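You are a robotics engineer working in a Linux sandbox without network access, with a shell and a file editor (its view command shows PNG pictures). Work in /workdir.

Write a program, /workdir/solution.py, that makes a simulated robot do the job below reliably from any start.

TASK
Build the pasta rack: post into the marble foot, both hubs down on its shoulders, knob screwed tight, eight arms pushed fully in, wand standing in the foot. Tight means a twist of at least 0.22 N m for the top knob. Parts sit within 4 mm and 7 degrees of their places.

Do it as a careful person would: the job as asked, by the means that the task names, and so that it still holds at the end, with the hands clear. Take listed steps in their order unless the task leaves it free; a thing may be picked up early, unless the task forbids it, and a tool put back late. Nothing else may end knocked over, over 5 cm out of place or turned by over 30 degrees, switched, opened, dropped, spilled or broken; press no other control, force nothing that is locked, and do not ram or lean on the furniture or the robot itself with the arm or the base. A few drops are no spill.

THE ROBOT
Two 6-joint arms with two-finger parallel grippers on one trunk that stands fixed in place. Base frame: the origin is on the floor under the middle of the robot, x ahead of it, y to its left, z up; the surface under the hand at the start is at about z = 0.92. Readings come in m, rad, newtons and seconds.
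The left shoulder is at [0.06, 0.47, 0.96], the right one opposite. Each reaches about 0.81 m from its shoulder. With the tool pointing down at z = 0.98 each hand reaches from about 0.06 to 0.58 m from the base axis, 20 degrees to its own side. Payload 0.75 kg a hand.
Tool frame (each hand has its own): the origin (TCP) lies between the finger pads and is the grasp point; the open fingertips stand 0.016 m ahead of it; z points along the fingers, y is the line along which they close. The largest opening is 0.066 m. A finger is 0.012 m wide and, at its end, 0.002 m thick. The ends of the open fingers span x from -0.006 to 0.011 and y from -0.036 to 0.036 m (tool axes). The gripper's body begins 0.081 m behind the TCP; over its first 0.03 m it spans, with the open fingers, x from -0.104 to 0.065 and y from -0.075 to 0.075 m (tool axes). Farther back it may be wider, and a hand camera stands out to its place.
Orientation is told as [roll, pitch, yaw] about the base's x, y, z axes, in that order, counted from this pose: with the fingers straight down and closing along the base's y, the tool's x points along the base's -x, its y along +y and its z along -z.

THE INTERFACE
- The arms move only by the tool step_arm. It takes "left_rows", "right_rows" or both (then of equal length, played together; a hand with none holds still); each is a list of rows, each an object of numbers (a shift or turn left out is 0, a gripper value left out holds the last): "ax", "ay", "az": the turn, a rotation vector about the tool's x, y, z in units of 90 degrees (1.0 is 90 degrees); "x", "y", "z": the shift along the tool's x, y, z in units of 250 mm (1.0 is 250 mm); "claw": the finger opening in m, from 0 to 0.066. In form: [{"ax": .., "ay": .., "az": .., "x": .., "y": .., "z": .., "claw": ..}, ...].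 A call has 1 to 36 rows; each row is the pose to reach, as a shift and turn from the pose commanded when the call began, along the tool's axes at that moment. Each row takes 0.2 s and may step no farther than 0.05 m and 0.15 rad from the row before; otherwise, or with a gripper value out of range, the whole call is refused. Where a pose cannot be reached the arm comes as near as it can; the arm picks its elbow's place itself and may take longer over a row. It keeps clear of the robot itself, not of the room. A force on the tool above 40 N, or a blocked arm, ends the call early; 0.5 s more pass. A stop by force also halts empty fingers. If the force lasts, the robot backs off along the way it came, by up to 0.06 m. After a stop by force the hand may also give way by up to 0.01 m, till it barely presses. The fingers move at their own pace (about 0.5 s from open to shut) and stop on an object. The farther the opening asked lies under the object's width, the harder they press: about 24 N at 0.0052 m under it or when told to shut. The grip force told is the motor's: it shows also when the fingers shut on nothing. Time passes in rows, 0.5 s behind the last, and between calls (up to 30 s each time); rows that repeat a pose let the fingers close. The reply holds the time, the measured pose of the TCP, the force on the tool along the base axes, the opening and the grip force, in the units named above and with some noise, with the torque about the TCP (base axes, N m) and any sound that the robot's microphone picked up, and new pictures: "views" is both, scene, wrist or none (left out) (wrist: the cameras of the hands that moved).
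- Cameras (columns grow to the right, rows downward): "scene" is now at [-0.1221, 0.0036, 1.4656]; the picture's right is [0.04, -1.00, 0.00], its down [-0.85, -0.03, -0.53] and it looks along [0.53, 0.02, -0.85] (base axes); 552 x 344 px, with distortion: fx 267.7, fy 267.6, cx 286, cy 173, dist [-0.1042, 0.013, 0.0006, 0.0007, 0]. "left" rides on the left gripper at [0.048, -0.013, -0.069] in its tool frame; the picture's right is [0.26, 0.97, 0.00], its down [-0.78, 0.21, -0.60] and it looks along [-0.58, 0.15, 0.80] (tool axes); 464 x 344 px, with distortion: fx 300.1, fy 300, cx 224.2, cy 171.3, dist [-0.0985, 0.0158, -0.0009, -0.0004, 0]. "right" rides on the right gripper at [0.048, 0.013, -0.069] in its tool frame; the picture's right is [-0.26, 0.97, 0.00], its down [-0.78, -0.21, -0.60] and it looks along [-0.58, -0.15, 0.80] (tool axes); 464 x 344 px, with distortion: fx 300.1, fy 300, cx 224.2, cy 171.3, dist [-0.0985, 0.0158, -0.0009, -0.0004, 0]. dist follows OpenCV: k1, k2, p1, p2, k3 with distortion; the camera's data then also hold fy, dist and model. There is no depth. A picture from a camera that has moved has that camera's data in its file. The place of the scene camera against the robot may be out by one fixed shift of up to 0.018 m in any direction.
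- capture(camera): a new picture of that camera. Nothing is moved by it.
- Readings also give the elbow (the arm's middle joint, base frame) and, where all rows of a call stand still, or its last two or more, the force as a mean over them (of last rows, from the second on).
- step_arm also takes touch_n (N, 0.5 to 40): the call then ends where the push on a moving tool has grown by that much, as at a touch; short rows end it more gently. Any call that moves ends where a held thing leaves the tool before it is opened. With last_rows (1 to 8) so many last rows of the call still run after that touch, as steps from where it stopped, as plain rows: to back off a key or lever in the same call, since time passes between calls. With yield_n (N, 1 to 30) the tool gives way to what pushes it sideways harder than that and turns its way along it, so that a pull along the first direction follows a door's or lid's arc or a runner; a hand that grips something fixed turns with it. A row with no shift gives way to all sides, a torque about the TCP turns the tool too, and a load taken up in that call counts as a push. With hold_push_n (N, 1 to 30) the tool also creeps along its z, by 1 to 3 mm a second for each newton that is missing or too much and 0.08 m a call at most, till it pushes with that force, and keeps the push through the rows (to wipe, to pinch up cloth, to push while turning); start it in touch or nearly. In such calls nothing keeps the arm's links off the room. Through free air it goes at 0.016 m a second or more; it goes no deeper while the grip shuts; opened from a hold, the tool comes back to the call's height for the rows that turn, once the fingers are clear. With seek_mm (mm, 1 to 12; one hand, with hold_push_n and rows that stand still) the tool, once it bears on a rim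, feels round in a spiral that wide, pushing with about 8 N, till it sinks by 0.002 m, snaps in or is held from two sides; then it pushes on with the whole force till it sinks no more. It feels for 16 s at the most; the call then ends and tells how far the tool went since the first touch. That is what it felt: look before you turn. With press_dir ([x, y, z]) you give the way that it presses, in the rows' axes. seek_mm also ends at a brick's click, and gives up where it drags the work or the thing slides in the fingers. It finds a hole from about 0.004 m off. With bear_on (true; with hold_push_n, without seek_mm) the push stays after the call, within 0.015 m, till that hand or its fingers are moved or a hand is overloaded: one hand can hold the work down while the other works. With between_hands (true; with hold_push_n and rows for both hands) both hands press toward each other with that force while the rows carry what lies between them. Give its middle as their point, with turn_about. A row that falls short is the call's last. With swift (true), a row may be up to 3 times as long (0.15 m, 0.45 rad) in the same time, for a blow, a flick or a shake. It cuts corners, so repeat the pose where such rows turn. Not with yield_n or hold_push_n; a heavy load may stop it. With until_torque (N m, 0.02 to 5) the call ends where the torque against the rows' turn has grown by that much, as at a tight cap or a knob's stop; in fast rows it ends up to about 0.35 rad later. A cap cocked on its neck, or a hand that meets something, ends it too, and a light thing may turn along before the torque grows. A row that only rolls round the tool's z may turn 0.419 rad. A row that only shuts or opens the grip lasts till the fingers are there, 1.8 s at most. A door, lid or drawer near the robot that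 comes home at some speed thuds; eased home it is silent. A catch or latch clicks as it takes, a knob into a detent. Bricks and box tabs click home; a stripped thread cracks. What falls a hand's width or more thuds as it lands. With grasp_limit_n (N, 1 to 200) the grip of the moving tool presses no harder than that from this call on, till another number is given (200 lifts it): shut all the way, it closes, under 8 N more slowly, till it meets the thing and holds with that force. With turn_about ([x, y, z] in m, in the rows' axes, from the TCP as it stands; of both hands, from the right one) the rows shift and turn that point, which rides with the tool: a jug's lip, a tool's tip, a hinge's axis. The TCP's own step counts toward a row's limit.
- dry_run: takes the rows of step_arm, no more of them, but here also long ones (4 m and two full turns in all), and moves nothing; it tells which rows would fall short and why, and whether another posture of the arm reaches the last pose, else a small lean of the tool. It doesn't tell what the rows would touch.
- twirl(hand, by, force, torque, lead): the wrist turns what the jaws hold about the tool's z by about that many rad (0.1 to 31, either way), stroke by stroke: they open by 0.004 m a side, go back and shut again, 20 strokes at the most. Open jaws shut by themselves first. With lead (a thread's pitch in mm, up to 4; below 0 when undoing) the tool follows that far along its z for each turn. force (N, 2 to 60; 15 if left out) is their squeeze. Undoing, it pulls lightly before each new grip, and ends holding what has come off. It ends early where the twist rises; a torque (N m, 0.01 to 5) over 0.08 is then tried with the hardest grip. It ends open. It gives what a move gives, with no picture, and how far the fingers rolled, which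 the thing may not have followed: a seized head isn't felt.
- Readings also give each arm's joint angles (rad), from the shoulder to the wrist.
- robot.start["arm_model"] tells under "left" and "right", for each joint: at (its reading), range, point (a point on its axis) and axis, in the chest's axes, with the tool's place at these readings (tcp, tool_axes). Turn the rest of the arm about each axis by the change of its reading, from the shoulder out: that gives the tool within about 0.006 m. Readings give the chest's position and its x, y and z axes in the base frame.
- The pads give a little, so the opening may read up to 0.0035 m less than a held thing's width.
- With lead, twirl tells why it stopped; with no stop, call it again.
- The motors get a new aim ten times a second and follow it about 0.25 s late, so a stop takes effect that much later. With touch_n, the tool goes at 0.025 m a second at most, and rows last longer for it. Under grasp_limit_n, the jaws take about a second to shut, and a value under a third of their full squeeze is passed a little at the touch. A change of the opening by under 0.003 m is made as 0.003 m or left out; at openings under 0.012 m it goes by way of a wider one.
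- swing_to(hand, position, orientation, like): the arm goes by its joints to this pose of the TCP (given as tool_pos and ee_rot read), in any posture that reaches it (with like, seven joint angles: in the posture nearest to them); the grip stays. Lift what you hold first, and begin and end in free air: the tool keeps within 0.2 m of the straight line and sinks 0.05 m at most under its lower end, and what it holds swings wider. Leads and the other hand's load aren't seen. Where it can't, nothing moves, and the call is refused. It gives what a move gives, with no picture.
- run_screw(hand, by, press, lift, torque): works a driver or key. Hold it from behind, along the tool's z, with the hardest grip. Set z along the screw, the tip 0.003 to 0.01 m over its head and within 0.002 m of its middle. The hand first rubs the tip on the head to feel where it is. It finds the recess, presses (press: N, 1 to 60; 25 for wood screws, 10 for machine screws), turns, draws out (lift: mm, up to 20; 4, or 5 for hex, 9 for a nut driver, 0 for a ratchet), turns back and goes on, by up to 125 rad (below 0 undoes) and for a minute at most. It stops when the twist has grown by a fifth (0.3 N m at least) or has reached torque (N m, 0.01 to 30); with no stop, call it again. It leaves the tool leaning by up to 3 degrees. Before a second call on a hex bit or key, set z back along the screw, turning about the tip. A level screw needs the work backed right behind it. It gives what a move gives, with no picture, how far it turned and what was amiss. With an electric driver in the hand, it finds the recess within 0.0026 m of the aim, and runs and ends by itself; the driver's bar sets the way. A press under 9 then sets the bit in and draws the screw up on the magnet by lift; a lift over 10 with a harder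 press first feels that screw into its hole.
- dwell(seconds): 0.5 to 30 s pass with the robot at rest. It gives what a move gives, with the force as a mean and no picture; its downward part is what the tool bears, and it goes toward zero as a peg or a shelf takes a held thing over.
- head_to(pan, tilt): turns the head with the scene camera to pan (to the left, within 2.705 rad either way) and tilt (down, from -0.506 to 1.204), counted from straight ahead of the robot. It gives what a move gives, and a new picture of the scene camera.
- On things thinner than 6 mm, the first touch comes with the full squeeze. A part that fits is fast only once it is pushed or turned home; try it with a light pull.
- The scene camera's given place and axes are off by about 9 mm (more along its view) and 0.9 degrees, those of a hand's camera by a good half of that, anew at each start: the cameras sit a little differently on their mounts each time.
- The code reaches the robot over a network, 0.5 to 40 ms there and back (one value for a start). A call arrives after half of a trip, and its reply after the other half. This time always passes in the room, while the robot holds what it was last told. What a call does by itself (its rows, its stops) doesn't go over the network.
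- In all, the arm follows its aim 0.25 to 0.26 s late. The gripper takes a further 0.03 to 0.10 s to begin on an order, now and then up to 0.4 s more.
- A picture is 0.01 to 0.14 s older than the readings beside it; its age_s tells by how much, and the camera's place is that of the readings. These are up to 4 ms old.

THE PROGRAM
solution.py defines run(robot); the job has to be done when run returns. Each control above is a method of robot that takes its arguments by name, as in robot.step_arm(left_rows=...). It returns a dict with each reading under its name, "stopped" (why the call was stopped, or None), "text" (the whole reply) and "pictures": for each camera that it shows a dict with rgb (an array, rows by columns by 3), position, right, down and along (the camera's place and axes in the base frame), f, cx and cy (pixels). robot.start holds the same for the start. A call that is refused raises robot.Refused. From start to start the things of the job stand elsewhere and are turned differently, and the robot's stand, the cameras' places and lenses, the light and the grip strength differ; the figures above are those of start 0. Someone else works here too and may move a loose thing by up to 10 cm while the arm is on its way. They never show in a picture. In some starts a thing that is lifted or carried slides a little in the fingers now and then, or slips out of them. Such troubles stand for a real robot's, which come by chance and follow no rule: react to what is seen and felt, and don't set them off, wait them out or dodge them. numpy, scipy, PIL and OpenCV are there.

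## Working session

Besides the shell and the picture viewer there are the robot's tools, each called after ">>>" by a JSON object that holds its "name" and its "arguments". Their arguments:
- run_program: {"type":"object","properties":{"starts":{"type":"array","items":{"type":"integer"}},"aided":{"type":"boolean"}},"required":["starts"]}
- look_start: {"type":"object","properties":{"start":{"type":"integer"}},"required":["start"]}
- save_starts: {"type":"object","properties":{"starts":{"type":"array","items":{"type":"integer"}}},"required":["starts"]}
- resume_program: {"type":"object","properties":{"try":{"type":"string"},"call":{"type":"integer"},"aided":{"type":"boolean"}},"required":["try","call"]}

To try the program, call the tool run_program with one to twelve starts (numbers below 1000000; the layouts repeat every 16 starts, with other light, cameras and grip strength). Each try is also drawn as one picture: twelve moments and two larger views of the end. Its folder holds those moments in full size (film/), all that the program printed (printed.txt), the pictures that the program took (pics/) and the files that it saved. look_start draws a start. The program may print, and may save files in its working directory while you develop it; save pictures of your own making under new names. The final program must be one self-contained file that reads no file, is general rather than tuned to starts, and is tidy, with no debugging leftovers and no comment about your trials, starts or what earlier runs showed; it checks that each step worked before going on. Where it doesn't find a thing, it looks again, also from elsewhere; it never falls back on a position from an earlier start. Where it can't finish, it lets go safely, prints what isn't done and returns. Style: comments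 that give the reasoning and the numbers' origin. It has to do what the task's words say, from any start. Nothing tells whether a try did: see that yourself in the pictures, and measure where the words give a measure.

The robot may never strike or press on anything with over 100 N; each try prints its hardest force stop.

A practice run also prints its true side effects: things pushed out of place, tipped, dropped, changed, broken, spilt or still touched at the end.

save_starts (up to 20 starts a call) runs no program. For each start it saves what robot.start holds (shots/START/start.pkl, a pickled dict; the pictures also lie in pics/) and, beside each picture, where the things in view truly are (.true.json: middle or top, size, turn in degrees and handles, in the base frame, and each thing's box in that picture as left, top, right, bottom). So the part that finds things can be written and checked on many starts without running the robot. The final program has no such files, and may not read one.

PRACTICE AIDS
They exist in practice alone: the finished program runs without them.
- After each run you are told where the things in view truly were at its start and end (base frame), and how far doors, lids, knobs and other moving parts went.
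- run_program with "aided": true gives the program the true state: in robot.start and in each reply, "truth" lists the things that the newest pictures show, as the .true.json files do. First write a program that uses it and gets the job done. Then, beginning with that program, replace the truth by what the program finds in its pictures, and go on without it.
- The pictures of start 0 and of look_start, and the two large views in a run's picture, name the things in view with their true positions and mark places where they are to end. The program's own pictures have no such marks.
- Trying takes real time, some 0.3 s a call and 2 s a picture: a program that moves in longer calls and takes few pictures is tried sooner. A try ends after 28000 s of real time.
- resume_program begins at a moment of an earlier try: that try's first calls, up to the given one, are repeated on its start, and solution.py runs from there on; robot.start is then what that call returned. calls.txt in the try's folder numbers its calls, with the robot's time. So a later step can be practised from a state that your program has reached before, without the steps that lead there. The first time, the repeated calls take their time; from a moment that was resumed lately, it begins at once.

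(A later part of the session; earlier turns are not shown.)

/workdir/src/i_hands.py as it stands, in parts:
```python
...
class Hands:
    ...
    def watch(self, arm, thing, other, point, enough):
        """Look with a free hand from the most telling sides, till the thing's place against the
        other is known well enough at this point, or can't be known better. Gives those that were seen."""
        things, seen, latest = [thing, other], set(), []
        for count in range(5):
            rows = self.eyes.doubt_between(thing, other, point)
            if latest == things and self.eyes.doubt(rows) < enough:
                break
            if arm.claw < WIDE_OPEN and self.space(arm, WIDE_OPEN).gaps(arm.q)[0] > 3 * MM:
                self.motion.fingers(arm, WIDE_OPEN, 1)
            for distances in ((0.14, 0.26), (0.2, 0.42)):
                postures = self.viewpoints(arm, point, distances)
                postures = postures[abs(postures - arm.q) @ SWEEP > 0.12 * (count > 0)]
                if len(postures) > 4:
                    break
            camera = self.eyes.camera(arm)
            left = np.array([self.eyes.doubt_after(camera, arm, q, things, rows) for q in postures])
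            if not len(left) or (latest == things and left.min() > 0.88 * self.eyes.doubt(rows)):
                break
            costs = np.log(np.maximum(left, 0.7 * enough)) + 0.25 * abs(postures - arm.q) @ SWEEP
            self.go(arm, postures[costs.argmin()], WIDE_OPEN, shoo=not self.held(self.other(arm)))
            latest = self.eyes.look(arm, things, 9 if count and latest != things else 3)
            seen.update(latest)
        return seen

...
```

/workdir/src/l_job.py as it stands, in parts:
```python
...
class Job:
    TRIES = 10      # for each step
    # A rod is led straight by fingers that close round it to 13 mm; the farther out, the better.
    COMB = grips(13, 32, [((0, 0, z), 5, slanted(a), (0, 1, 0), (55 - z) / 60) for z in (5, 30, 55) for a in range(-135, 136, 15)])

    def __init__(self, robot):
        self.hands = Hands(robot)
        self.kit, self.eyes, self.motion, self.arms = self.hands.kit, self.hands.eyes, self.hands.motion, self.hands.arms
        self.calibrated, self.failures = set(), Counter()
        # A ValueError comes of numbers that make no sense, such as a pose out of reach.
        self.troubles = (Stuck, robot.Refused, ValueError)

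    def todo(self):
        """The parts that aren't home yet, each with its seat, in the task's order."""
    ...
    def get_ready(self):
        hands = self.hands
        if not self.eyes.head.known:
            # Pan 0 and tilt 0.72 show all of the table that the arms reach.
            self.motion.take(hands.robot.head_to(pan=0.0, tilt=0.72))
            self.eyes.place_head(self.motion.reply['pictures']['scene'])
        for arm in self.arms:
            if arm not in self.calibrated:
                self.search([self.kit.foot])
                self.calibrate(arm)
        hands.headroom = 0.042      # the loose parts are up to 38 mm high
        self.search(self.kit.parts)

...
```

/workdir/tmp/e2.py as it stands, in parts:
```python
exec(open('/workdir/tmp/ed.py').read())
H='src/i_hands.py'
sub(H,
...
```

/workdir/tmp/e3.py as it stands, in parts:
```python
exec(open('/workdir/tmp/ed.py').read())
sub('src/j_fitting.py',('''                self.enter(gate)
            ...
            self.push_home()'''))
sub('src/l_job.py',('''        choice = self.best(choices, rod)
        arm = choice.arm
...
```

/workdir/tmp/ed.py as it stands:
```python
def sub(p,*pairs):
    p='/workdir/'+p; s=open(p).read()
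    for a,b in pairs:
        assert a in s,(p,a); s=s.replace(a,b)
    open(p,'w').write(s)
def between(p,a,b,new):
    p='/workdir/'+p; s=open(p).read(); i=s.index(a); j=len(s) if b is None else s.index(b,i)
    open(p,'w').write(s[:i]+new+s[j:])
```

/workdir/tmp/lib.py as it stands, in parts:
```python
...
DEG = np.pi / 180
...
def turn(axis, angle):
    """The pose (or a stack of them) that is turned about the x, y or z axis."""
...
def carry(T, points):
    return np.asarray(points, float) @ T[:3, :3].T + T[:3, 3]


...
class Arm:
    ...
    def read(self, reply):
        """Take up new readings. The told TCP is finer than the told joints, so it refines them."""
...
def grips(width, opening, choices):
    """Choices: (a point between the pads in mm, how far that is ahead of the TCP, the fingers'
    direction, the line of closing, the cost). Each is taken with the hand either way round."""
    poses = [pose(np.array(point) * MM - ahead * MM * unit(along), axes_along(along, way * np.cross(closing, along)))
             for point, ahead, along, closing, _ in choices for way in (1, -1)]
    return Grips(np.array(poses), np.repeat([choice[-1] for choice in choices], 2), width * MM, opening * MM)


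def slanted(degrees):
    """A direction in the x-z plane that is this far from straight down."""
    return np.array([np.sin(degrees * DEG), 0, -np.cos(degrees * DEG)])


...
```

```bash
cd /workdir && cat src/a_math.py src/c_belief.py src/e_motion.py src/h_parts.py
```

```text
from collections import Counter, namedtuple
from functools import lru_cache
from itertools import product

import cv2
import numpy as np
from scipy.linalg import block_diag
from scipy.spatial.transform import Rotation

MM = 0.001
DEG = np.pi / 180
UP = np.array([0.0, 0.0, 1.0])
TABLE = 0.92


# ---------------------------------------------------------------------------------------------
# Poses: 4 x 4 matrices. A "twist" is [shift, rotation vector] in the pose's own axes.
# ---------------------------------------------------------------------------------------------

def turn(axis, angle):
    """The pose (or a stack of them) that is turned about the x, y or z axis."""
    angle = np.asarray(angle, float)
    i, j = {'x': (1, 2), 'y': (2, 0), 'z': (0, 1)}[axis]
    T = np.tile(np.eye(4), angle.shape + (1, 1))
    T[..., i, i] = T[..., j, j] = np.cos(angle)
    T[..., j, i] = np.sin(angle)
    T[..., i, j] = -T[..., j, i]
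    return T


def spins(count):
    return turn('z', np.arange(count) * 2 * np.pi / count)


def pose(position=(0, 0, 0), rotation=None):
    position = np.asarray(position, float)
    T = np.tile(np.eye(4), position.shape[:-1] + (1, 1))
    T[..., :3, 3] = position
    if rotation is not None:
        T[..., :3, :3] = rotation
    return T


def rot_exp(vector):
    return Rotation.from_rotvec(vector).as_matrix()


def rot_log(matrix):
    return Rotation.from_matrix(matrix).as_rotvec()


def inverse(T):
    back = np.swapaxes(T[..., :3, :3], -1, -2)
    return pose(-(back @ T[..., :3, 3:])[..., 0], back)


def carry(T, points):
    return np.asarray(points, float) @ T[:3, :3].T + T[:3, 3]


def shifted(T, shift):
    """T moved by a shift that is given in the outer frame."""
    return pose(T[..., :3, 3] + shift, T[..., :3, :3])


def twisted(T, twist):
    return T @ pose(twist[..., :3], rot_exp(twist[..., 3:]))


def twist_between(A, B):
    D = inverse(A) @ B
    return np.concatenate([D[..., :3, 3], rot_log(D[..., :3, :3])], -1)


def adjoint(T):
    """Takes a small twist in T's axes to the outer frame, told about that frame's origin."""
    R, A = T[:3, :3], np.zeros((6, 6))
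    A[:3, :3] = A[3:, 3:] = R
    A[:3, 3:] = np.cross(T[:3, 3], R.T).T
    return A


def axes_along(z, x):
    """The rotation whose z axis is z and whose x axis comes nearest to x."""
    z = unit(z)
    y = unit(np.cross(z, x))
    return np.stack([np.cross(y, z), y, np.broadcast_to(z, y.shape)], -1)


def spread(shift, angle):
    """Six standard deviations of a twist, from mm and degrees."""
    return np.r_[np.broadcast_to(shift, 3) * MM, np.broadcast_to(angle, 3) * DEG]


def norm(v):
    return np.linalg.norm(v, axis=-1)


def unit(v):
    v = np.asarray(v, float)
    return v / np.maximum(norm(v), 1e-12)[..., None]


def wrap(angle, period=2 * np.pi):
    return (angle + period / 2) % period - period / 2


def heading(v):
    return np.arctan2(v[..., 1], v[..., 0])
# ---------------------------------------------------------------------------------------------
# What the robot believes. The arms are several degrees off their readings, so their errors, the
# cameras' mounts and the places of all parts are estimated together, in one Kalman filter.
# ---------------------------------------------------------------------------------------------

class Belief:
    def __init__(self):
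        self.mean, self.cov = np.zeros(0), np.zeros((0, 0))

    def enrol(self, sigmas):
        slot = slice(len(self.mean), len(self.mean) + len(sigmas))
        self.mean = np.pad(self.mean, (0, len(sigmas)))
        self.cov = np.pad(self.cov, (0, len(sigmas)))
        self.fade(slot, 0.0, np.diag(np.square(sigmas)))
        return slot

    def fade(self, slot, keep, doubt):
        """Keep this share of what is known of a slot, and add new doubt."""
        self.mean[slot] *= keep
        self.cov[slot] *= keep
        self.cov[:, slot] *= keep
        self.cov[slot, slot] += doubt


class Thing:
    """A part. Its pose is held in its parent's frame: a hand, another part or (None) the room."""

    def __init__(self, belief, name, shape):
        self.belief, self.name, self.shape = belief, name, shape
        self.slot = belief.enrol(np.zeros(6))
        self.parent = self.anchor = self.play = self.seat = None
        self.sought = True      # not seen where it was last; it still counts as in the way there

    @property
    def known(self):
        return self.anchor is not None and getattr(self.parent, 'known', True)

    @property
    def missing(self):
        return self.sought or not self.known

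    def put(self, parent, local, doubt, play=np.zeros(6), frame=np.eye(4)):
        """Doubt: how well this pose is known. Play: how a small knock moves it. Both are standard
        deviations in a frame that is given in the thing's own."""
        self.parent, self.anchor, self.seat, self.sought = parent, local, None, False
        doubt, self.play = (adjoint(frame) @ np.diag(s ** 2) @ adjoint(frame).T for s in (doubt, play))
        self.belief.fade(self.slot, 0.0, doubt)

    def loosen(self, knocks):
        self.belief.fade(self.slot, 1.0, knocks ** 2 * self.play)

    def joined(self):
        """It and what it is seated in, down to the foot: a knock at it may move any of these."""
        return [self] + (self.parent.joined() if self.seat else [])

    def shake(self):
        """The doubt that one knock adds to its pose, in its own axes."""
        carries = [(adjoint(inverse(self.pose()) @ member.pose()), member.play) for member in self.joined()]
        return sum(A @ play @ A.T for A, play in carries)

    def local(self):
        return twisted(self.anchor, self.belief.mean[self.slot])

    def pose(self):
        return self.parent.pose() @ self.local() if self.parent else self.local()

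    def jacobian(self):
        """How its pose follows the belief, as twists in the base frame."""
        J = self.parent.jacobian() if self.parent else np.zeros((6, len(self.belief.mean)))
        J[:, self.slot] += adjoint(self.pose())
        return J


# The chain of either arm, from robot.start["arm_model"]; the right is the left's mirror image.
# The readings have a seventh joint, the third, that never moves.
SIDES = {'left': -1, 'right': 1}
MOVING = [0, 1, 3, 4, 5, 6]
ELBOW, FORE, HAND = np.array([0.059549, 0, 0.3]), 0.3, 0.1997
ELBOW_KINK = np.arctan2(ELBOW[0], ELBOW[2])
# The joints' ranges less 0.05 rad for their lag; the elbow also stays 0.13 rad short of straight.
LOWEST = np.array([-3.0, -1.76, ELBOW_KINK + 0.13, -3.0, -1.78, -3.0])
HIGHEST = np.array([3.0, 1.17, 3.05, 3.0, 2.15, 3.0])
FINGERS_DOWN = np.diag([-1.0, 1.0, -1.0])
WIDE_OPEN = 0.066


def links(side, q):
    """The frames behind each of the six joints, from the shoulder; the last is the tool's."""
    q = np.moveaxis(np.asarray(q, float), -1, 0)
    waist = turn('z', side * q[0])
    upper = waist @ turn('y', q[1])
    fore = upper @ pose(ELBOW) @ turn('y', q[2])
    rolled = fore @ pose(FORE * UP) @ turn('z', side * q[3])
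    bent = rolled @ turn('y', q[4])
    return waist, upper, fore, rolled, bent, bent @ turn('z', side * q[5]) @ pose(HAND * UP)


def postures(side, T):
    """The two sets of joint angles (elbow up, wrist either way) for a tool pose, or NaN."""
    wrist = T[..., :3, 3] - HAND * T[..., :3, 2]
    out, upper = norm(wrist[..., :2]), norm(ELBOW)
    fold = ((wrist ** 2).sum(-1) - upper ** 2 - FORE ** 2) / (2 * upper * FORE)
    fold = np.arccos(np.where(abs(fold) < 1, fold, np.nan))
    lean = np.arctan2(out, wrist[..., 2]) - np.arctan2(FORE * np.sin(fold), upper + FORE * np.cos(fold))
    M = inverse(turn('z', heading(wrist)) @ turn('y', lean + fold)) @ T
    return np.stack([np.stack([
        side * heading(wrist), lean - ELBOW_KINK, fold + ELBOW_KINK,
        side * np.arctan2(way * M[..., 1, 2], way * M[..., 0, 2]),
        way * np.arccos(np.clip(M[..., 2, 2], -1, 1)),
        side * np.arctan2(way * M[..., 2, 1], -way * M[..., 2, 0])], -1) for way in (1, -1)], -2)


def joint_twists(side, frames):
    """What a turn of each joint does, as twists in the frames' outer frame."""
    axes = np.array([f[:3, k] * (side if k == 2 else 1) for f, k in zip(frames, (2, 1, 1, 2, 1, 2))])
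    return np.c_[np.cross([f[:3, 3] for f in frames], axes), axes].T


class Arm:
    # What is left over after joint offsets and the shoulder's place: it changes with the posture.
    SLOP = spread(0.45, 0.1)
    # The cameras' nominal places on the grippers, as the readings give them.
    MOUNTS = {'left': pose((0.04813, -0.01279, -0.06997), rot_exp([-0.54348, -0.41855, 1.26322])),
              'right': pose((0.04801, 0.01254, -0.06979), rot_exp([-0.44817, -0.58284, 1.75862]))}

    def __init__(self, belief, name):
        self.belief, self.name, self.side = belief, name, SIDES[name]
        self.shoulder = pose((0.06, -0.47 * self.side, 0.96))
        self.offsets = belief.enrol(np.array([1.2, 1.0, 1.2, 3.0, 3.0, 3.5]) * DEG)
        self.base = belief.enrol(spread(5, (0.45, 0.45, 0)))
        self.slop = belief.enrol(self.SLOP)
        self.mount = belief.enrol(spread((3.5, 4, 7), 0.45))
        self.fingers = Thing(belief, 'fingers', None)
        self.fingers.put(self, np.eye(4), spread(0.05, 0.02))
        self.q = self.aim = self.width = self.grip = self.force = self.moment = None
        self.claw = self.opening = self.held_width = WIDE_OPEN

    def read(self, reply):
        """Take up new readings. The told TCP is finer than the told joints, so it refines them."""
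        told = {key[len(self.name) + 1:]: value for key, value in reply.items() if key.startswith(self.name + '_')}
        q = np.array(told['joint angles'])[MOVING]
        frames = [self.shoulder @ f for f in links(self.side, q)]
        tool = pose(told['tool_pos'], Rotation.from_euler('xyz', told['ee_rot']).as_matrix() @ FINGERS_DOWN)
        weight = 1 / spread(0.08, 0.04)
        J = adjoint(inverse(frames[-1])) @ joint_twists(self.side, frames) * weight[:, None]
        q += np.linalg.solve(J.T @ J + np.eye(6) / 0.0006 ** 2, J.T @ (weight * twist_between(frames[-1], tool)))
        if self.q is not None:
            keep = np.exp(-norm(q - self.q) / 1.5)
            self.belief.fade(self.slop, keep, np.diag(self.SLOP ** 2) * (1 - keep ** 2))
        self.q, self.width, self.grip = q, told['gripper_width'], told['finger_force']
        self.force, self.moment = np.array(told.get('mean force', told['wrist_force'])), np.array(told['moment'])
        self.fingers.shape = fingers_shape(self.width)

    def true_base(self):
        return twisted(self.shoulder, self.belief.mean[self.base])

    def frames(self, q):
        base = self.true_base()
        return [base @ f for f in links(self.side, q + self.belief.mean[self.offsets])]

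    def pose(self, q=None):
        """Where the tool truly is at these readings."""
        return twisted(self.frames(self.q if q is None else q)[-1], self.belief.mean[self.slop])

    def jacobian(self, q=None):
        frames = self.frames(self.q if q is None else q)
        J = np.zeros((6, len(self.belief.mean)))
        J[:, self.offsets] = joint_twists(self.side, frames)
        J[:, self.base] = adjoint(self.shoulder)
        J[:, self.slop] = adjoint(frames[-1])
        return J

    def lens(self):
        return twisted(self.MOUNTS[self.name], self.belief.mean[self.mount])

    def solve(self, T):
        """The two readings at which the tool truly is at T; NaN for one that is out of range."""
        slop = twisted(np.eye(4), self.belief.mean[self.slop])
        q = wrap(postures(self.side, inverse(self.true_base()) @ T @ inverse(slop)) - self.belief.mean[self.offsets])
        return np.where(((q > LOWEST) & (q < HIGHEST)).all(-1, keepdims=True), q, np.nan)

    def solve_near(self, T, q):
        """The reading for T in the posture of q, or NaN."""
        both = self.solve(T)
        gaps = np.nan_to_num(abs(both - q[..., None, :]).max(-1), nan=9.0)
        best = np.take_along_axis(both, gaps.argmin(-1)[..., None, None], -2)[..., 0, :]
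        return np.where(gaps.min(-1)[..., None] < 1.4, best, np.nan)

    def ease(self, q):
        """How far (rad) a posture is from joint stops and from a straight wrist or elbow."""
        true = q + self.belief.mean[self.offsets]
        return np.nan_to_num(np.min([(q - LOWEST).min(-1), (HIGHEST - q).min(-1), true[..., 2] - LOWEST[2],
                                     abs(true[..., 4]) - 0.15, abs(q[..., 4]) - 0.15], 0), nan=-1.0)
# ---------------------------------------------------------------------------------------------
# Moving. A joint stands still while its aim moves within a band of friction, and trails the aim
# by that band's edge. So every aim is set ahead by the edge, and the edges are learnt as it goes.
# ---------------------------------------------------------------------------------------------

class Motion:
    BAND = np.array([0.002, 0.013, 0.007, 0.002, 0.004, 0.002])     # half its width, in rad
    STILL = 0.00015 / SWEEP

    def __init__(self, robot, arms):
        self.robot, self.arms = robot, arms
        self.reply = None
        self.edges = {arm: np.zeros((2, 6)) for arm in arms}        # learnt, going up and down
        self.ways = {arm: np.zeros(6) for arm in arms}
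        self.take(robot.start)

    def take(self, reply):
        self.reply = reply
        for arm in self.arms:
            arm.read(reply)

    def lag(self, arm, q, ways):
        """Reading minus aim for joints that have last moved these ways (1, -1 or 0: not known)."""
        _, _, fore, rolled, _, tool = links(arm.side, q)
        out = [float(f[:3, 3] @ turn('z', arm.side * q[0])[:3, 0]) for f in (fore, rolled, tool)]
        sag = np.array([0, 0.02 * out[0] + 0.02 * out[1] + 0.012 * out[2], 0.0065, 0, 0, 0])
        up, down = self.edges[arm]
        return sag - ways * self.BAND + (up + down) / 2 + ways * (up - down) / 2

    def told_pose(self, arm, q):
        return arm.shoulder @ links(arm.side, q)[-1]

    def sync(self, arm):
        """Make the aim known again: swing_to is the one call that takes it outright."""
        aim = np.clip(arm.q - self.lag(arm, arm.q, np.zeros(6)), LOWEST, HIGHEST)
        T = self.told_pose(arm, aim)
        angles = Rotation.from_matrix(T[:3, :3] @ FINGERS_DOWN).as_euler('xyz')
        try:
            self.take(self.robot.swing_to(hand=arm.name, position=T[:3, 3].tolist(), orientation=angles.tolist(),
                                          like=np.insert(aim, 2, 0.0).tolist()))
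        except self.robot.Refused:
            aim = arm.q.copy()      # which is where a stop leaves it
        arm.aim, self.ways[arm] = aim, np.zeros(6)

    def play(self, arm, aims, **options):
        """Send joint aims as rows, split to stay under 0.05 m and 0.15 rad a row and 36 a call."""
        rows = [arm.aim]
        for aim in aims:
            step = twist_between(self.told_pose(arm, rows[-1]), self.told_pose(arm, aim))
            count = int(max(norm(step[:3]) / 0.04, norm(step[3:]) / 0.125, abs(aim - rows[-1]).max() / 0.16)) + 1
            rows += list(np.linspace(rows[-1], aim, count + 1)[1:])
        views = options.pop('views', 'none')
        for first in range(1, len(rows), 36):
            batch = np.array(rows[first:first + 36])
            steps = twist_between(self.told_pose(arm, arm.aim), self.told_pose(arm, batch))
            steps /= [0.25] * 3 + [np.pi / 2] * 3
            sent = [dict(zip(('x', 'y', 'z', 'ax', 'ay', 'az'), step.tolist()), claw=arm.claw) for step in steps]
            self.take(self.robot.step_arm(**{arm.name + '_rows': sent}, **options,
                                          views=views if first + 36 >= len(rows) else 'none'))
            arm.aim = batch[-1]
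            short = any(key.startswith(arm.name + ' hand') for key in self.reply)
            if self.reply['stopped'] or short or abs(arm.q - arm.aim).max() > 0.3:
                arm.aim, self.ways[arm] = None, np.zeros(6)
                raise Stuck(f'the {arm.name} arm was stopped: {self.reply["stopped"] or "out of reach"}')

    def follow(self, arm, path, hold=0, learn=0.6, **options):
        """Lead the joints through these readings, one row each, then hold still for some rows."""
        if arm.aim is None:
            self.sync(arm)
        at, aim, ways, aims = arm.q, arm.aim, self.ways[arm], []
        for q in path:
            moves = abs(q - at) > self.STILL
            ways = np.where(moves, np.sign(q - at), ways)
            aim, at = np.where(moves, q - self.lag(arm, q, ways), aim), np.where(moves, q, at)
            aims.append(aim)
        moved, travel = at != arm.q, norm(at - arm.q)
        self.play(arm, aims + [aim] * hold, **options)
        self.ways[arm] = ways
        surprise = np.where(moved, arm.q - aim - self.lag(arm, arm.q, ways), 0) * learn
        # After a long way the sag has changed, which moves both edges; else only the one in use.
        shared = min(travel / 0.5, 0.7)
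        self.edges[arm] += surprise * np.array([np.where(ways > 0, 1, shared), np.where(ways < 0, 1, shared)])
        self.edges[arm] = np.clip(self.edges[arm], -0.025, 0.025)

    def travel(self, arm, way, **options):
        """Go along a planned way, with a halt at each corner so that it isn't cut."""
        path = []
        for a, b in zip(way, way[1:]):
            tools = self.told_pose(arm, np.linspace(a, b, 9))
            steps = twist_between(tools[:-1], tools[1:])
            count = int(8 * max(norm(steps[:, :3]).max() / 0.036, norm(steps[:, 3:]).max() / 0.115)) + 2
            path += [a + (b - a) * t for t in np.r_[0.3, 1:count, count - 0.3, count, count] / count]
        self.follow(arm, path, **options)

    def line(self, arm, goal, step):
        """Readings along the straight way to a true pose, in steps (m) of at most this length."""
        start = arm.pose()
        whole = twist_between(start, goal)
        count = int(max(norm(whole[:3]), 0.2 * norm(whole[3:])) / step) + 1
        path = [arm.q]
        for T in twisted(start, np.arange(1, count + 1)[:, None] / count * whole):
            path.append(arm.solve_near(T, path[-1]))
        if np.isnan(path).any():
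            raise Stuck(f'the {arm.name} arm cannot go straight to its goal')
        return path[1:]

    def glide(self, arm, goal, step=0.012, **options):
        self.follow(arm, self.line(arm, goal, step), **options)

    def miss(self, arm, goal, point=(0, 0, 0)):
        """How far a point that rides with the tool is from its goal; 1 degree counts as 1.5 mm."""
        tool = arm.pose()
        return max(norm(carry(tool, point) - carry(goal, point)), norm(twist_between(tool, goal)[3:]) * 1.5 * MM / DEG)

    def settle(self, arm, goal, within=0.4 * MM, point=(0, 0, 0), tries=5):
        for _ in range(tries):
            if self.miss(arm, goal, point) < within:
                break
            self.glide(arm, goal, hold=1)

    def fingers(self, arm, width, rows=3, **options):
        if arm.aim is None:
            self.sync(arm)
        arm.claw = float(np.clip(width, 0, WIDE_OPEN))
        self.play(arm, [arm.aim] * rows, **options)
# ---------------------------------------------------------------------------------------------
# The parts: how each lies, how it can be gripped, which of its poses look alike, where it belongs.
# ---------------------------------------------------------------------------------------------

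# Tool poses in the part's frame, what each costs, the part's width there and the opening to come with.
Grips = namedtuple('Grips', 'poses costs width opening')
# A part goes in along its seat's -z, its mouth first. Gates: how far above the seat it meets a hole.
Seat = namedtuple('Seat', 'parent local gates mouth')
FLIP = turn('x', np.pi)


def grips(width, opening, choices):
    """Choices: (a point between the pads in mm, how far that is ahead of the TCP, the fingers'
    direction, the line of closing, the cost). Each is taken with the hand either way round."""
    poses = [pose(np.array(point) * MM - ahead * MM * unit(along), axes_along(along, way * np.cross(closing, along)))
             for point, ahead, along, closing, _ in choices for way in (1, -1)]
    return Grips(np.array(poses), np.repeat([choice[-1] for choice in choices], 2), width * MM, opening * MM)


def slanted(degrees):
    """A direction in the x-z plane that is this far from straight down."""
    return np.array([np.sin(degrees * DEG), 0, -np.cos(degrees * DEG)])


class Part(Thing):
    def __init__(self, belief, name, shape, stuff, tilts, alike=spins(1), grips_=(), middle=0):
        """Tilts: the angles (degrees) from upright at which it can lie, the usual one first."""
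        super().__init__(belief, name, shape)
        self.stuff, self.alike, self.grips, self.middle = stuff, alike, grips_, middle * MM * UP
        lying = [turn('y', tilt * DEG) @ pose(-self.middle) for tilt in tilts]
        self.restings = [shifted(T, (TABLE - shape.corners(T)[..., 2].min()) * UP) for T in lying]
        self.home = False       # whether it was seen to be fully in its seat

    def centre(self):
        return carry(self.pose(), self.middle)

    def offset(self):
        """Its pose against its seat, as a twist."""
        return twist_between(self.seat.local, self.local())

    def lay(self, T, knocks, askew=0):
        """Note that it lies at T, where it can only shift and turn level. Askew: by how many mm it
        may be propped up on something."""
        level, size = pose(self.middle, T[:3, :3].T), max(self.shape.halves.max(), 0.02)
        play = spread((1, 1, 0.002), (0.002, 0.002, 0.06 / size))
        propped = spread((0, 0, askew), (0.04 * askew / size, 0.04 * askew / size, 0))
        self.put(None, T, norm(np.c_[play * knocks, propped, spread(0.15, 0.1)]), play, level)
        self.home = False

    def lodge(self, seat, height, doubt):
        """Note that it is in a seat, this far short of home. It can rock about the hole's rim."""
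        rim = pose(seat.mouth + min(seat.gates[-1], TENON * MM) * UP)
        self.put(seat.parent, seat.local @ pose(height * UP), spread((0.4, 0.4, doubt / MM), 1.5 + 0.25 * doubt / MM),
                 spread((0.1, 0.1, 0.1), (0.5, 0.5, 0.5)), rim)
        self.seat, self.home = seat, False

    def drop(self):
        """Note that it has fallen out of a hand; it is first looked for right below."""
        self.lay(shifted(self.restings[0], self.centre() * [1, 1, 0]), 1)
        self.sought = True


def make_post(belief):
    # It balances 140 mm above the tenon's end.
    choices = [((-2, 0, z), 4, slanted(a), (0, 1, 0), abs(z - 130) / 150) for z in (105, 130, 155) for a in range(45, 136, 15)]
    return Part(belief, 'post', post_shape(), 'pale', [90], spins(4), [grips(26, 44, choices)], 164)


def make_hub(belief, stuff, hole, keep_off):
    """Lying flat, it can only be taken across its sides, with 1 mm to spare for each finger. But the
    post's top is too far away for fingers that point down, so it goes on held by its rim, keep_off
    mm clear of its middle."""
    sides = [((x, 0, 4), 3, slanted(a), (0, 1, 0), 1 + a / 150) for x in (-14, 0) for a in (0, 15, 30, 45)]
    rims = [(-(keep_off + more) * turn('z', a * DEG)[:3, 0], 16, turn('z', a * DEG)[:3, 0], UP, abs(a) / 300)
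            for a, more in ((0, 0), (20, 3), (-20, 3), (45, 6))]
    return Part(belief, stuff + ' hub', hub_shape(hole), stuff, [0, 90], np.concatenate([spins(4), spins(4) @ FLIP]),
                [grips(HUB, 66, sides), grips(HUB_TOP, 42, rims)])


def make_knob(belief):
    """The post's top is mostly only reached with fingers 65 degrees or more from straight down, at which
    the hand would hit the table. So it is first stood on the foot, which takes 45 degrees."""
    choices = [((0, 0, 27), 4, slanted(a), (0, 1, 0), max(45 - a, 0) / 40) for a in (0, 15, 30, 45, 58, 66, 74, 81, 90)]
    choices += [((0, 0, 25), 8, slanted(a), (0, 1, 0), 0.5) for a in (135, 160, 180)]      # if it stands on its head
    return Part(belief, 'knob', knob_shape(), 'dark', [0, 73, 180], spins(24), [grips(32, 50, choices)], 19)


# A stick that lies on the bare table leaves the fingertips room to pass its middle by 3 mm only.
FINGERTIPS = [((0, 0, z), 13, slanted(90), (0, 1, 0), 0.8) for z in (-25, 0, 25)]


def make_rod(belief, name):
    choices = [((0, 0, z), 5, slanted(a), (0, 1, 0), 0) for z in (-52, -18, 0, 18, 52) for a in (30, 45, 60, 75, 90)]
    choices += FINGERTIPS
    return Part(belief, name, rod_shape(), 'pale', [90], np.concatenate([spins(16), spins(16) @ FLIP]), [grips(10, 22, choices)])


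def make_wand(belief):
    choices = [((0, 0, z), 5, slanted(a), (0, 1, 0), 0) for z in (-45, -10, 8, 26) for a in range(45, 136, 15)]
    choices += FINGERTIPS
    return Part(belief, 'wand', wand_shape(), 'red', [90], spins(16), [grips(10, 22, choices)])


class Kit:
    """All the parts. The task's "arms" are called rods here, to tell them from the robot's."""

    def __init__(self, belief):
        self.foot = Part(belief, 'foot', foot_shape(), 'marble', [0])
        self.rest = Part(belief, 'rest', rest_shape(), None, [0])
        self.post, self.knob, self.wand = make_post(belief), make_knob(belief), make_wand(belief)
        self.pale, self.dark = make_hub(belief, 'pale', 21, 17), make_hub(belief, 'dark', 14.2, 14)
        self.rods = [make_rod(belief, f'rod {k + 1}') for k in range(8)]
        self.parts = [self.foot, self.post, self.rest, self.wand, *self.rods, self.pale, self.dark, self.knob]
        # Nine notches, 33 mm apart; the wand lies in the last, by its shaft.
        self.notches = pose([(0, 33 * (4 - k) * MM, 20.7 * MM) for k in range(9)]) @ turn('y', np.pi / 2)
        for part, notch in zip(self.rods + [self.wand], self.notches):
            part.put(self.rest, notch @ pose(-8 * MM * UP * (part is self.wand)), spread((0.3, 0.4, 1.5), 0.3), spread((0.2, 0.3, 1), 0.2))

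        def at(x, y, z):
            return pose(np.array([x, y, z]) * MM)
        under_hub, sunk = -HUB_TOP / 2 * MM * UP, 28
        self.seats = {
            self.post: Seat(self.foot, at(0, 0, FOOT_TOP - TENON), [TENON * MM], np.zeros(3)),
            self.pale: Seat(self.post, at(0, 0, SHOULDERS[0] + HUB_TOP / 2),
                            [(z - SHOULDERS[0]) * MM for z in (STUD_TIP, POST_TOP, SHOULDERS[1])], under_hub),
            self.dark: Seat(self.post, at(0, 0, SHOULDERS[1] + HUB_TOP / 2) @ turn('z', 45 * DEG),
                            [(z - SHOULDERS[1]) * MM for z in (STUD_TIP, POST_TOP)], under_hub),
            self.knob: Seat(self.post, at(0, 0, SHOULDERS[1] + HUB_TOP + THREAD), [7 * MM], np.zeros(3)),
            self.wand: Seat(self.foot, at(*WAND_HOLE, FOOT_TOP - sunk + WAND / 2), [sunk * MM], -WAND / 2 * MM * UP)}
        self.holes = [Seat(hub, T @ at((HUB + ROD) / 2 - 19.3, 0, 0) @ turn('y', np.pi / 2), [19.3 * MM], -ROD / 2 * MM * UP)
                      for hub in (self.pale, self.dark) for T in spins(4)]

    def perches(self, part):
        """Where a part can be gripped from lower down than on the table: (on what, its poses there)."""
        if part is self.knob and self.foot.known:
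            return self.foot, self.foot.pose() @ spins(24) @ pose((0.055, 0, FOOT_TOP * MM))
        if part in self.rods + [self.wand] and self.rest.known:
            return self.rest, self.rest.pose() @ np.concatenate([self.notches, self.notches @ FLIP]) @ pose(-8 * MM * UP * (part is self.wand))
        return None, np.zeros((0, 4, 4))
```

```bash
cd /workdir && cat tmp/m4.py; cat tmp/dev.py; cat tmp/full.py; cat tmp/st.py tmp/fin.py
```

```text
exec(open('/workdir/tmp/mock.py').read())
for st in map(int,sys.argv[1:]):
    J=mock(st); H=J.hands; K=world(H,truth_things(st%16)); H.headroom=0.042
    if st>=16: K.foot.lay(K.foot.pose()@turn('z',np.random.default_rng(st).uniform(0,7)),1)
    for p,s in J.todo()[:4]: p.lodge(s,0,1e-4); p.home=True
    for p,s in J.todo()[:-1]: p.lodge(s,0,1e-4); p.home=True
    line=f'{st} x{K.foot.pose()[0,3]:.2f} '
    for tilts in((0,),(0,30,-30),(0,30,-30,50,-50)):
        G=grips(13,32,[((0,0,z),5,carry(turn('z',t*DEG),slanted(a)),turn('z',t*DEG)[:3,1],(55-z)/60+abs(t)/100) for z in(5,30,55) for a in range(-135,136,15) for t in tilts]); out=[]
        for rod in K.rods[:4]:
            cs=[]
            for arm in H.arms:
                sp=H.space(arm,G.opening,(),touched=[rod],alone=True); cs+=H.choices(arm,G,rod.pose()@G.poses,lambda T:[(T@BACK,sp),(T,sp)]).values()
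            c=max(cs,key=lambda c:c.score,default=None); out.append(f'{c.score:.1f}/z{G.poses[c.grip][2,3]*1e3:.0f}' if c else '-')
        line+=' '.join(out)+' | '
    part,seat=J.todo()[0]
    try:
        c=H.fetch(part,seat); F=Fitting(H,part,seat,c); F.stage(); pt=carry(F.base(),seat.mouth+0.03*UP)
        line+=f'wand {c.arm.name[0]}{c.score:.1f} '
        for hr in(0.042,0):
            H.headroom=hr; line+=str([len(H.viewpoints(F.eye,pt,d)) for d in((0.14,0.26),(0.2,0.42))])
    except Stuck as e: line+=f'FAIL {e}'
    print(line,flush=True)
DEBUG=None
import pickle, json, time, os, sys
np.set_printoptions(suppress=True, linewidth=190, precision=2)
CAL0 = {'left': ([0.5,-0.26,-0.02,-1.85,-3.1,-5.98], [-10.6,-2.65,0.1,0.53,0.31,0], [-1.9,0.4,-4.1,0.25,-0.7,-0.27]),
        'right': ([-1.57,0.02,0.21,4.73,-0.16,3.17], [0.6,-3.0,-1.1,0.32,-0.09,0], [0.8,0.5,0.4,0,0,0.09])}
U6 = np.array([MM]*3+[DEG]*3)
def known_cal(arm):
    o,b,m = CAL0[arm.name]; B = arm.belief
    B.fade(arm.offsets,0,np.eye(6)*(0.1*DEG)**2); B.fade(arm.base,0,np.diag(spread(0.5,0.05)**2)); B.fade(arm.mount,0,np.diag(spread(0.3,0.05)**2))
    B.mean[arm.offsets]=np.array(o)*DEG; B.mean[arm.base]=np.array(b)*U6; B.mean[arm.mount]=np.array(m)*U6
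def true_pose(t):
    c=np.array(t['centre']); y=t['yaw']*DEG; n=t['name']
    if n=='rack post': return pose([c[0],c[1],0.933])@turn('z',y)@turn('y',np.pi/2)@pose((0,0,-0.164))
    if n=='rack arm': return pose([c[0],c[1],0.9405])@turn('z',y)@turn('y',np.pi/2)
    if n=='red wand': return pose([c[0],c[1],0.9405])@turn('z',y+np.pi/2)@turn('y',np.pi/2)
    if n=='notched rest': return pose([c[0],c[1],0.92])@turn('z',y+np.pi/2)
    if 'hub' in n: return pose([c[0],c[1],0.935])@turn('z',y)
    return pose([c[0],c[1],0.92])@turn('z',y)
class Spy:
    """Counts calls and logs replies."""
    def __init__(s,robot,n=0): s.r=robot; s.start=robot.start; s.Refused=robot.Refused; s.n=n; s.pics=0; s.truth=[]; s.clock=robot.start['clock']
    def __getattr__(s,k):
        if k in('r','log','n'): raise AttributeError(k)
        f=getattr(s.r,k)
        def g(**kw):
            r=f(**kw); s.n+=1; s.pics+=k=='capture'; s.clock=r.get('clock',s.clock)
            if r.get('truth'):
                s.truth=r['truth']['things'] if isinstance(r['truth'],dict) else r['truth']
                if k in('capture','head_to'):
                    with open('truth.jsonl','a') as f_: f_.write(json.dumps([s.n,[[t.get(k_) for k_ in('name','centre','yaw','tilt')] for t in s.truth]])+'\n')
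            if r.get('stopped') or 'ound' in r['text'] and 'round' not in r['text']: log(s,'REPLY '+r['text'][:300].replace('\n',' | '))
            return r
        return g
def draw(E,view,things,sc=2,crop=None):
    im=cv2.resize(view.raw[...,::-1],None,fx=sc,fy=sc,interpolation=cv2.INTER_CUBIC)
    view.pose, view.solids = E.viewpoint(view.eye)[0], E.solids(view.eye)
    for th in things:
        if th.missing: continue
        _,uv,n,_=view.marks(th.shape,inverse(view.pose)@th.pose(),view.screens(th),th is not getattr(view.eye,'fingers',None))
        if not len(uv): continue
        off,g,_=view.edges(uv,n,2)
        for p,a,o,s in zip(uv,n,off,g):
            t=np.array([-a[1],a[0]]); A,B=[np.round((((p+e*t*1.0)+.5)*sc-.5)*16).astype(int) for e in(-1,1)]
            cv2.line(im,tuple(map(int,A)),tuple(map(int,B)),(0,255,0) if abs(o)<.7 and s>4 else (255,0,255),1,cv2.LINE_AA,4)
    return im
def tile(ims,out,cols):
    h=max(i.shape[0] for i in ims); w=max(i.shape[1] for i in ims); ims=[np.pad(i,((0,h-i.shape[0]),(0,w-i.shape[1]),(0,0))) for i in ims]
    ims+=[ims[0]*0]*(-len(ims)%cols); cv2.imwrite(out,np.vstack([np.hstack(ims[i:i+cols]) for i in range(0,len(ims),cols)]))
def shapes():
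    return {'marble foot':foot_shape(),'rack post':post_shape(),'pale hub':hub_shape(21),'dark hub':hub_shape(14.2),'rack arm':rod_shape(),'red wand':wand_shape(),'top knob':knob_shape(),'notched rest':rest_shape()}
def truth_things(start=0):
    return json.load(open(f'/workdir/shots/{start}/pics/000_scene.true.json'))['things']
TRUE={'foot':'marble foot','post':'rack post','knob':'top knob','wand':'red wand','pale hub':'pale hub','dark hub':'dark hub','rest':'notched rest'}
def true_of(part,things):
    c=[true_pose(t) for t in things if t['name']==TRUE.get(part.name,'rack arm')]
    if not c: return None
    return min(c,key=lambda T:norm(carry(T,part.middle)-part.centre())) if part.known else c[0]
def world(H, things, knocks=1):
    K=H.kit
    for p in K.parts:
        if p.parent is None: p.lay(true_of(p,things),knocks)
    return K
def save_state(J,tag):
    H=J.hands; objs=H.arms+H.things; ix=lambda p: None if p is None else objs.index(p); seats=[None]+list(H.kit.seats.values())+H.kit.holes
    st=dict(mean=H.belief.mean,cov=H.belief.cov,n=H.robot.n,things=[(t.name,ix(t.parent),t.anchor,t.play,[s is t.seat for s in seats].index(True),t.home,t.sought) for t in H.things],head=(H.eyes.head.anchor,H.eyes.head.play),
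      arms=[{k:getattr(a,k) for k in('aim','claw','opening','held_width')} for a in H.arms],edges=[H.motion.edges[a] for a in H.arms],ways=[H.motion.ways[a] for a in H.arms],lenses=H.eyes.lenses,
      headroom=H.headroom,cal=[a in J.calibrated for a in H.arms],rng=H.random.bit_generator.state,q=[a.q for a in H.arms],width=[a.width for a in H.arms])
    pickle.dump(st,open(f'state_{tag}.pkl','wb'))
def load_state(J,path,offline=False):
    H=J.hands; st=pickle.load(open(path,'rb')); objs=H.arms+H.things; seats=[None]+list(H.kit.seats.values())+H.kit.holes
    H.belief.mean,H.belief.cov=st['mean'],st['cov']; H.robot.n=st['n']; H.eyes.lenses=st['lenses']; H.headroom=st['headroom']; H.random.bit_generator.state=st['rng']
    for t,(n,p,a,pl,s,h,*so) in zip(H.things,st['things']):
        assert t.name==n; t.sought=so[0] if so else a is None; t.parent,t.anchor,t.play,t.seat,t.home=(None if p is None else objs[p]),a,pl,seats[s],h
    H.eyes.head.sought=False; H.eyes.head.anchor,H.eyes.head.play=st['head']; J.calibrated={a for a,c in zip(H.arms,st['cal']) if c}
    for a,d,e,w in zip(H.arms,st['arms'],st['edges'],st['ways']): a.__dict__.update(d); H.motion.edges[a]=e; H.motion.ways[a]=w
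    if offline:
        for a,q,w in zip(H.arms,st['q'],st['width']): a.q,a.width=q,w; a.fingers.shape=fingers_shape(w)
def record_looks(H,sc=2):
    """Draws every look with the fitted edges."""
    E=H.eyes
    def capture(eye):
        E.view=Eyes.capture(E,eye); return E.view
    E.capture=capture
    def look(eye,wanted=(),*a,**k):
        r=Eyes.look(E,eye,wanted,*a,**k); im=draw(E,E.view,list(H.things)+([eye.fingers] if eye is not E.head else []),sc)
        cv2.putText(im,f"{H.robot.n} {eye.name} {[t.name for t in r]}/{len(wanted)}",(4,18),0,.6,(0,255,255),2); cv2.imwrite(f'look_{H.robot.n:04d}.jpg',im,[1,80]); return r
    E.look=look
def mmdeg(t): return np.round(t/U6,1)
def short(x):
    if isinstance(x,(Thing,Arm)): return x.name
    if isinstance(x,Choice): return f'<{x.arm.name} w{x.grips.width*1e3:.0f} g{x.grip} s{x.score:.1f}>' if x.grips else '<>'
    if isinstance(x,Seat): return f'@{x.parent.name}:{heading((x.parent.pose()@x.local)[:3,2])/DEG:.0f}' if x.parent.known else '@?'
    if isinstance(x,(list,set,tuple)): return '['+' '.join(map(short,x))+']' if len(x)<9 else '[..]'
    if isinstance(x,(float,np.floating)): return f'{x*1e3:.1f}m' if abs(x)<0.13 else f'{x:.2f}'
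    if isinstance(x,np.ndarray): return str(np.round(x,2)) if x.size<7 else '..'
    if isinstance(x,View): return 'view:'+x.eye.name
    return str(x) if isinstance(x,(int,bool,str,np.bool_,type(None))) else ''
LOG=[]; DEPTH=[0]; T0=time.time()
def log(R,s):
    line=f"{R.n:4d} {R.clock:5.0f}s {time.process_time():4.0f}c "+'  '*DEPTH[0]+s
    with open('trace.txt','a') as f: f.write(line+'\n')
def trace(R,cls,name,note=None,enter=True):
    f=getattr(cls,name) if cls else globals()[name]
    def g(*a,**k):
        args=' '.join(filter(None,map(short,a[1:])))
        if enter: log(R,f'{name} {args}')
        DEPTH[0]+=1
        try: r=f(*a,**k)
        except Stuck as e:
            DEPTH[0]-=1; log(R,f'{name} !! {e}'); raise
        DEPTH[0]-=1
        if note or not enter: log(R,f'{name}{"" if enter else " "+args} -> {short(r)} {note(*a) if note else ""}')
        return r
    setattr(cls,name,g) if cls else globals().__setitem__(name,g)
def instrument(R,J,pictures=True):
    H=J.hands
    if pictures: record_looks(H,1.5)
    of=Job.fit
    def fit(s,part,seat):
        save_state(s,f'{R.n:04d}'); return of(s,part,seat)
    Job.fit=fit
    err=lambda F,*a: f'err {mmdeg(F.error())} F{np.round(F.arm.force)}'
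    oi=Job.inspect
    def inspect(s):
        save_state(s,f'{R.n:04d}'); return oi(s)
    Job.inspect=inspect
    for n in('fit','calibrate','tighten','push_again','inspect','finish','straighten'): trace(R,Job,n)
    trace(R,Job,'sits',lambda s,p,*a: f'{mmdeg(p.offset())}',False)
    for n in('take','hand_over','put_down'): trace(R,Hands,n)
    ob=Hands.back_off
    def back_off(s,arm,room):
        n=R.n; g=s.space(arm).gaps(arm.q)[0]; ob(s,arm,room)
        if R.n!=n: log(R,f'backed off {arm.name} gap {g*1e3:.0f}')
    Hands.back_off=back_off
    trace(R,Hands,'grasp',lambda s,a,p,c: f'w{a.width*1e3:.1f} f{a.grip:.0f}',False)
    trace(R,Hands,'fetch',None,False); trace(R,Hands,'watch',lambda s,a,t,o,p,*x: f'{s.eyes.doubt(s.eyes.doubt_between(t,o,p))*1e3:.2f}',False)
    of_=find
    def find_(e,v,p,fallen=False):
        r=of_(e,v,p,fallen); log(R,f'find {v.eye.name} {p.name} {fallen} -> {r} '+(f'{np.round(p.centre(),3)} z{np.round(p.pose()[:3,2],2)}'+vs_truth(R,p) if r else ''))
        if fallen: cv2.imwrite(f'look_{R.n:04d}.jpg',draw(e,v,e.things,1.5),[1,80])
        return r
    globals()['find']=find_
    trace(R,Eyes,'look',lambda *a: LASTFIT.pop() if LASTFIT else '',False)
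    for n in('stage','enter','push_home'): trace(R,Fitting,n,err)
    for n in('creep','line_up','height_in_picture'): trace(R,Fitting,n,err,False)
    trace(R,Screwing,'stroke',lambda s,*a: f'n{len(s.angles)} {s.arm.name}',False)
    om,ol=Eyes.match,Eyes.look; fits=[]
    def match(s,view,thing,knocks=0,guessed=None):
        r=om(s,view,thing,knocks,guessed)
        if r[0]: fits.append((thing,f'{thing.name}{"*"+str(knocks) if knocks else ""}:{r[0].quality:.2f}/{r[0].count}/{r[0].surprise:.0f}'))
        return r
    def look(s,eye,wanted=(),*a,**k):
        fits.clear(); r=ol(s,eye,wanted,*a,**k); log(R,'     '+' '.join(x for t,x in fits if t in wanted or t.name=='fingers')+''.join(vs_truth(R,t) for t in wanted)); return r
    Eyes.match,Eyes.look=match,look
    oe=Eyes.learn; olo=Thing.loosen; ome=Eyes.measure
    def measure(s,view,thing,knocks=0,guessed=None):
        ks=[]; Thing.loosen=lambda t,k:(ks.append(k),olo(t,k))
        try: r=ome(s,view,thing,knocks,guessed)
        finally: Thing.loosen=olo
        if ks and ks[0] and not guessed: fits.append((thing if knocks else view.eye.fingers,f'K{ks[0]}({thing.name})'))
        return r
    Eyes.measure=measure
LASTFIT=[]
def vs_truth(R,part):
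    c=[np.array(t['centre']) for t in R.truth if 'centre' in t and t.get('name')==TRUE.get(part.name,'rack arm')]
    if not c or not part.known: return ''
    at=carry(part.pose(),part.middle+(0.0175*UP if part.name=='foot' else 0)); d=min((at-x for x in c),key=norm)
    return f' | {part.name} off {np.round(d/MM).astype(int)}'
def dev_run(robot,state=None,main=None):
    R=Spy(robot); J=Job(R)
    if state: load_state(J,state)
    instrument(R,J)
    class T(ValueError): pass
    ob=J.build
    def prn(*a):
        import traceback; e=sys.exc_info()[1]
        if e is not None and not isinstance(e,Stuck): log(R,'ODD '+traceback.format_exc())
        log(R,'PRINT '+' '.join(map(str,a))); __builtins__['print'](*[str(x)[:110] for x in a]) if isinstance(__builtins__,dict) else __builtins__.print(*[str(x)[:110] for x in a])
    globals()['print']=prn
    try:
        if main: main(R,J)
        else: J.build(); J.finish()
    except Exception as e:
        import traceback; log(R,'CRASH '+traceback.format_exc()); print('CRASH',repr(e)[:150])
    finally:
        print(f'calls {R.n} pictures {R.pics} sim {R.clock:.0f}s cpu {time.process_time():.0f}s wall {time.time()-T0:.0f}s')
def run(robot):
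    dev_run(robot)
import sys,re,glob,collections
tag=sys.argv[1]
for f in sorted(glob.glob(f'runs/{tag}_start*/trace.txt'),key=lambda f:int(re.search(r'start(\d+)',f)[1])):
    L=open(f).read().splitlines(); cur=None; out=[]; n=0; ent=0
    for l in L:
        m=re.match(r'\s*\d+\s+\d+s\s+\d+c fit (\S+( hub| \d)?) @',l)
        if m: cur=m[1]
        if re.search(r'c\s+enter \d',l): n=0
        if re.search(r'creep \S+ 2.5m',l): n+=1
        if re.search(r'c\s+enter (->|!!)',l):
            ent+=1
            if n>1: out.append(f'{cur}x{n}')
    T='\n'.join(L)
    print(re.search(r'start(\d+)',f)[1],'enters',ent,'retries',out,'looks',len(re.findall(r' look ',T)),'k3',len(re.findall(r'\*3:',T)),'k9',len(re.findall(r'\*9:',T)),'handovers',len(re.findall(r'c\s+hand_over \w',T)),'takes',len(re.findall(r'c\s+take \w',T)), L[-1][:18])
import json,sys,glob,re,numpy as np
for f in sorted(glob.glob(f'/workdir/runs/{sys.argv[1]}_start*/truth.jsonl'),key=lambda f:int(re.search(r'start(\d+)',f)[1])):
    n,ts=json.loads(open(f).read().splitlines()[-1])
    hubs=[t for t in ts if 'hub' in t[0]]; out=[]
    for t in ts:
        if t[0]=='rack arm' and t[1][2]>1.1 and hubs:
            h=min(hubs,key=lambda h:abs(h[1][2]-t[1][2])); d=(np.array(t[1])-h[1])*1e3
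            a=(np.degrees(np.arctan2(d[1],d[0]))-h[2]+45)%90-45
            out.append(f'{h[0][0]}{np.hypot(*d[:2]):.0f}/{np.radians(a)*82.5:+.1f}/{d[2]:.0f}/y{(t[2]-h[2]+45)%90-45:+.0f}')
    print(re.search(r'start(\d+)',f)[1],[h[3] for h in hubs],' '.join(sorted(out)))
```

```bash
cd /workdir && cat > tmp/e1.py <<'EOF'
exec(open('/workdir/tmp/ed.py').read())
sub('src/l_job.py',
("""    # A rod is led straight by fingers that close round it to 13 mm; the farther out, the better.
    COMB = grips(13, 32, [((0, 0, z), 5, slanted(a), (0, 1, 0), (55 - z) / 60) for z in (5, 30, 55) for a in range(-135, 136, 15)])
""",
"""    # A rod is led straight by fingers that close round it to 13 mm; the farther out and the more level, the better.
    COMB = grips(13, 32, [((0, 0, z), 5, carry(turn('z', t * DEG), slanted(a)), turn('z', t * DEG)[:3, 1], (55 - z) / 60 + abs(t) / 100)
                          for z in (5, 30, 55) for a in range(-135, 136, 15) for t in (0, 30, -30, 50, -50)])
"""),
("""        hands.headroom = 0.042      # the loose parts are up to 38 mm high
""",
"""        # The loose parts are up to 38 mm high; none is left when the wand is to be watched from low down.
        hands.headroom = 0.042 if len(self.todo()) > 1 else 0.0
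"""))
sub('src/i_hands.py',("if len(postures) > 4:","if len(postures) > 10:"))
EOF
python3 tmp/e1.py && python3 build.py && time python3 tmp/m1.py 13 14 15 2>&1 | tail -60
```

```text
 13 foot [ 0.37 -0.01] 50
post:l0 2.1 | pale:r1 2.3 | dark:r1 2.4 | knob:l0 1.5 | arc r 24 | p50:l1 2.3 | d5:r0 2.4 | d95:l1 2.4 | p-40:r0 2.5 | p140:r0 2.4 | d-85:r0 2.4 | d-175:r0 2.4 | p-130:l1 2.4 | wand:r0 1.6 v11 | comb l11:2.4 none l11:2.9 r13:2.2 l13:2.8 r12:2.8 l11:2.5 r13:2.8 time 824

 14 foot [ 0.41 -0.04] -93
post:l0 2.0 | pale:r1 2.4 | dark:r1 2.6 | knob:l0 2.7 | arc r 25 | d42:l1 2.4 | p87:l1 2.6 | p-3:r0 2.5 | d132:r0 2.4 | d-48:r0 2.3 | p177:r0 2.5 | p-93:r0 2.2 | d-138:r0 1.9 | wand:r0 2.2 | comb l11:2.1 l13:2.9 l10:1.5 l13:2.8 r14:2.3 r13:2.8 r13:2.8 r13:2.9 time 781

 15 foot [ 0.41 -0.  ] -101
post:l0 2.1 v13 | pale:r1 2.3 | dark:r1 2.7 | knob:l0 2.5 | arc l 21 | d34:l1 2.3 | p79:l1 2.6 | p-11:r0 2.4 | d124:r0 2.2 | d-56:r0 2.6 | p169:r0 2.4 | p-101:r0 2.1 | d-146:r0 2.1 | wand:r0 2.3 v12 | comb l11:2.1 l11:2.9 r10:1.9 l13:2.8 r13:2.4 l13:2.8 r12:2.9 r12:2.8 time 848
real	1m52.520s
user	1m50.242s
sys	0m1.987s
```

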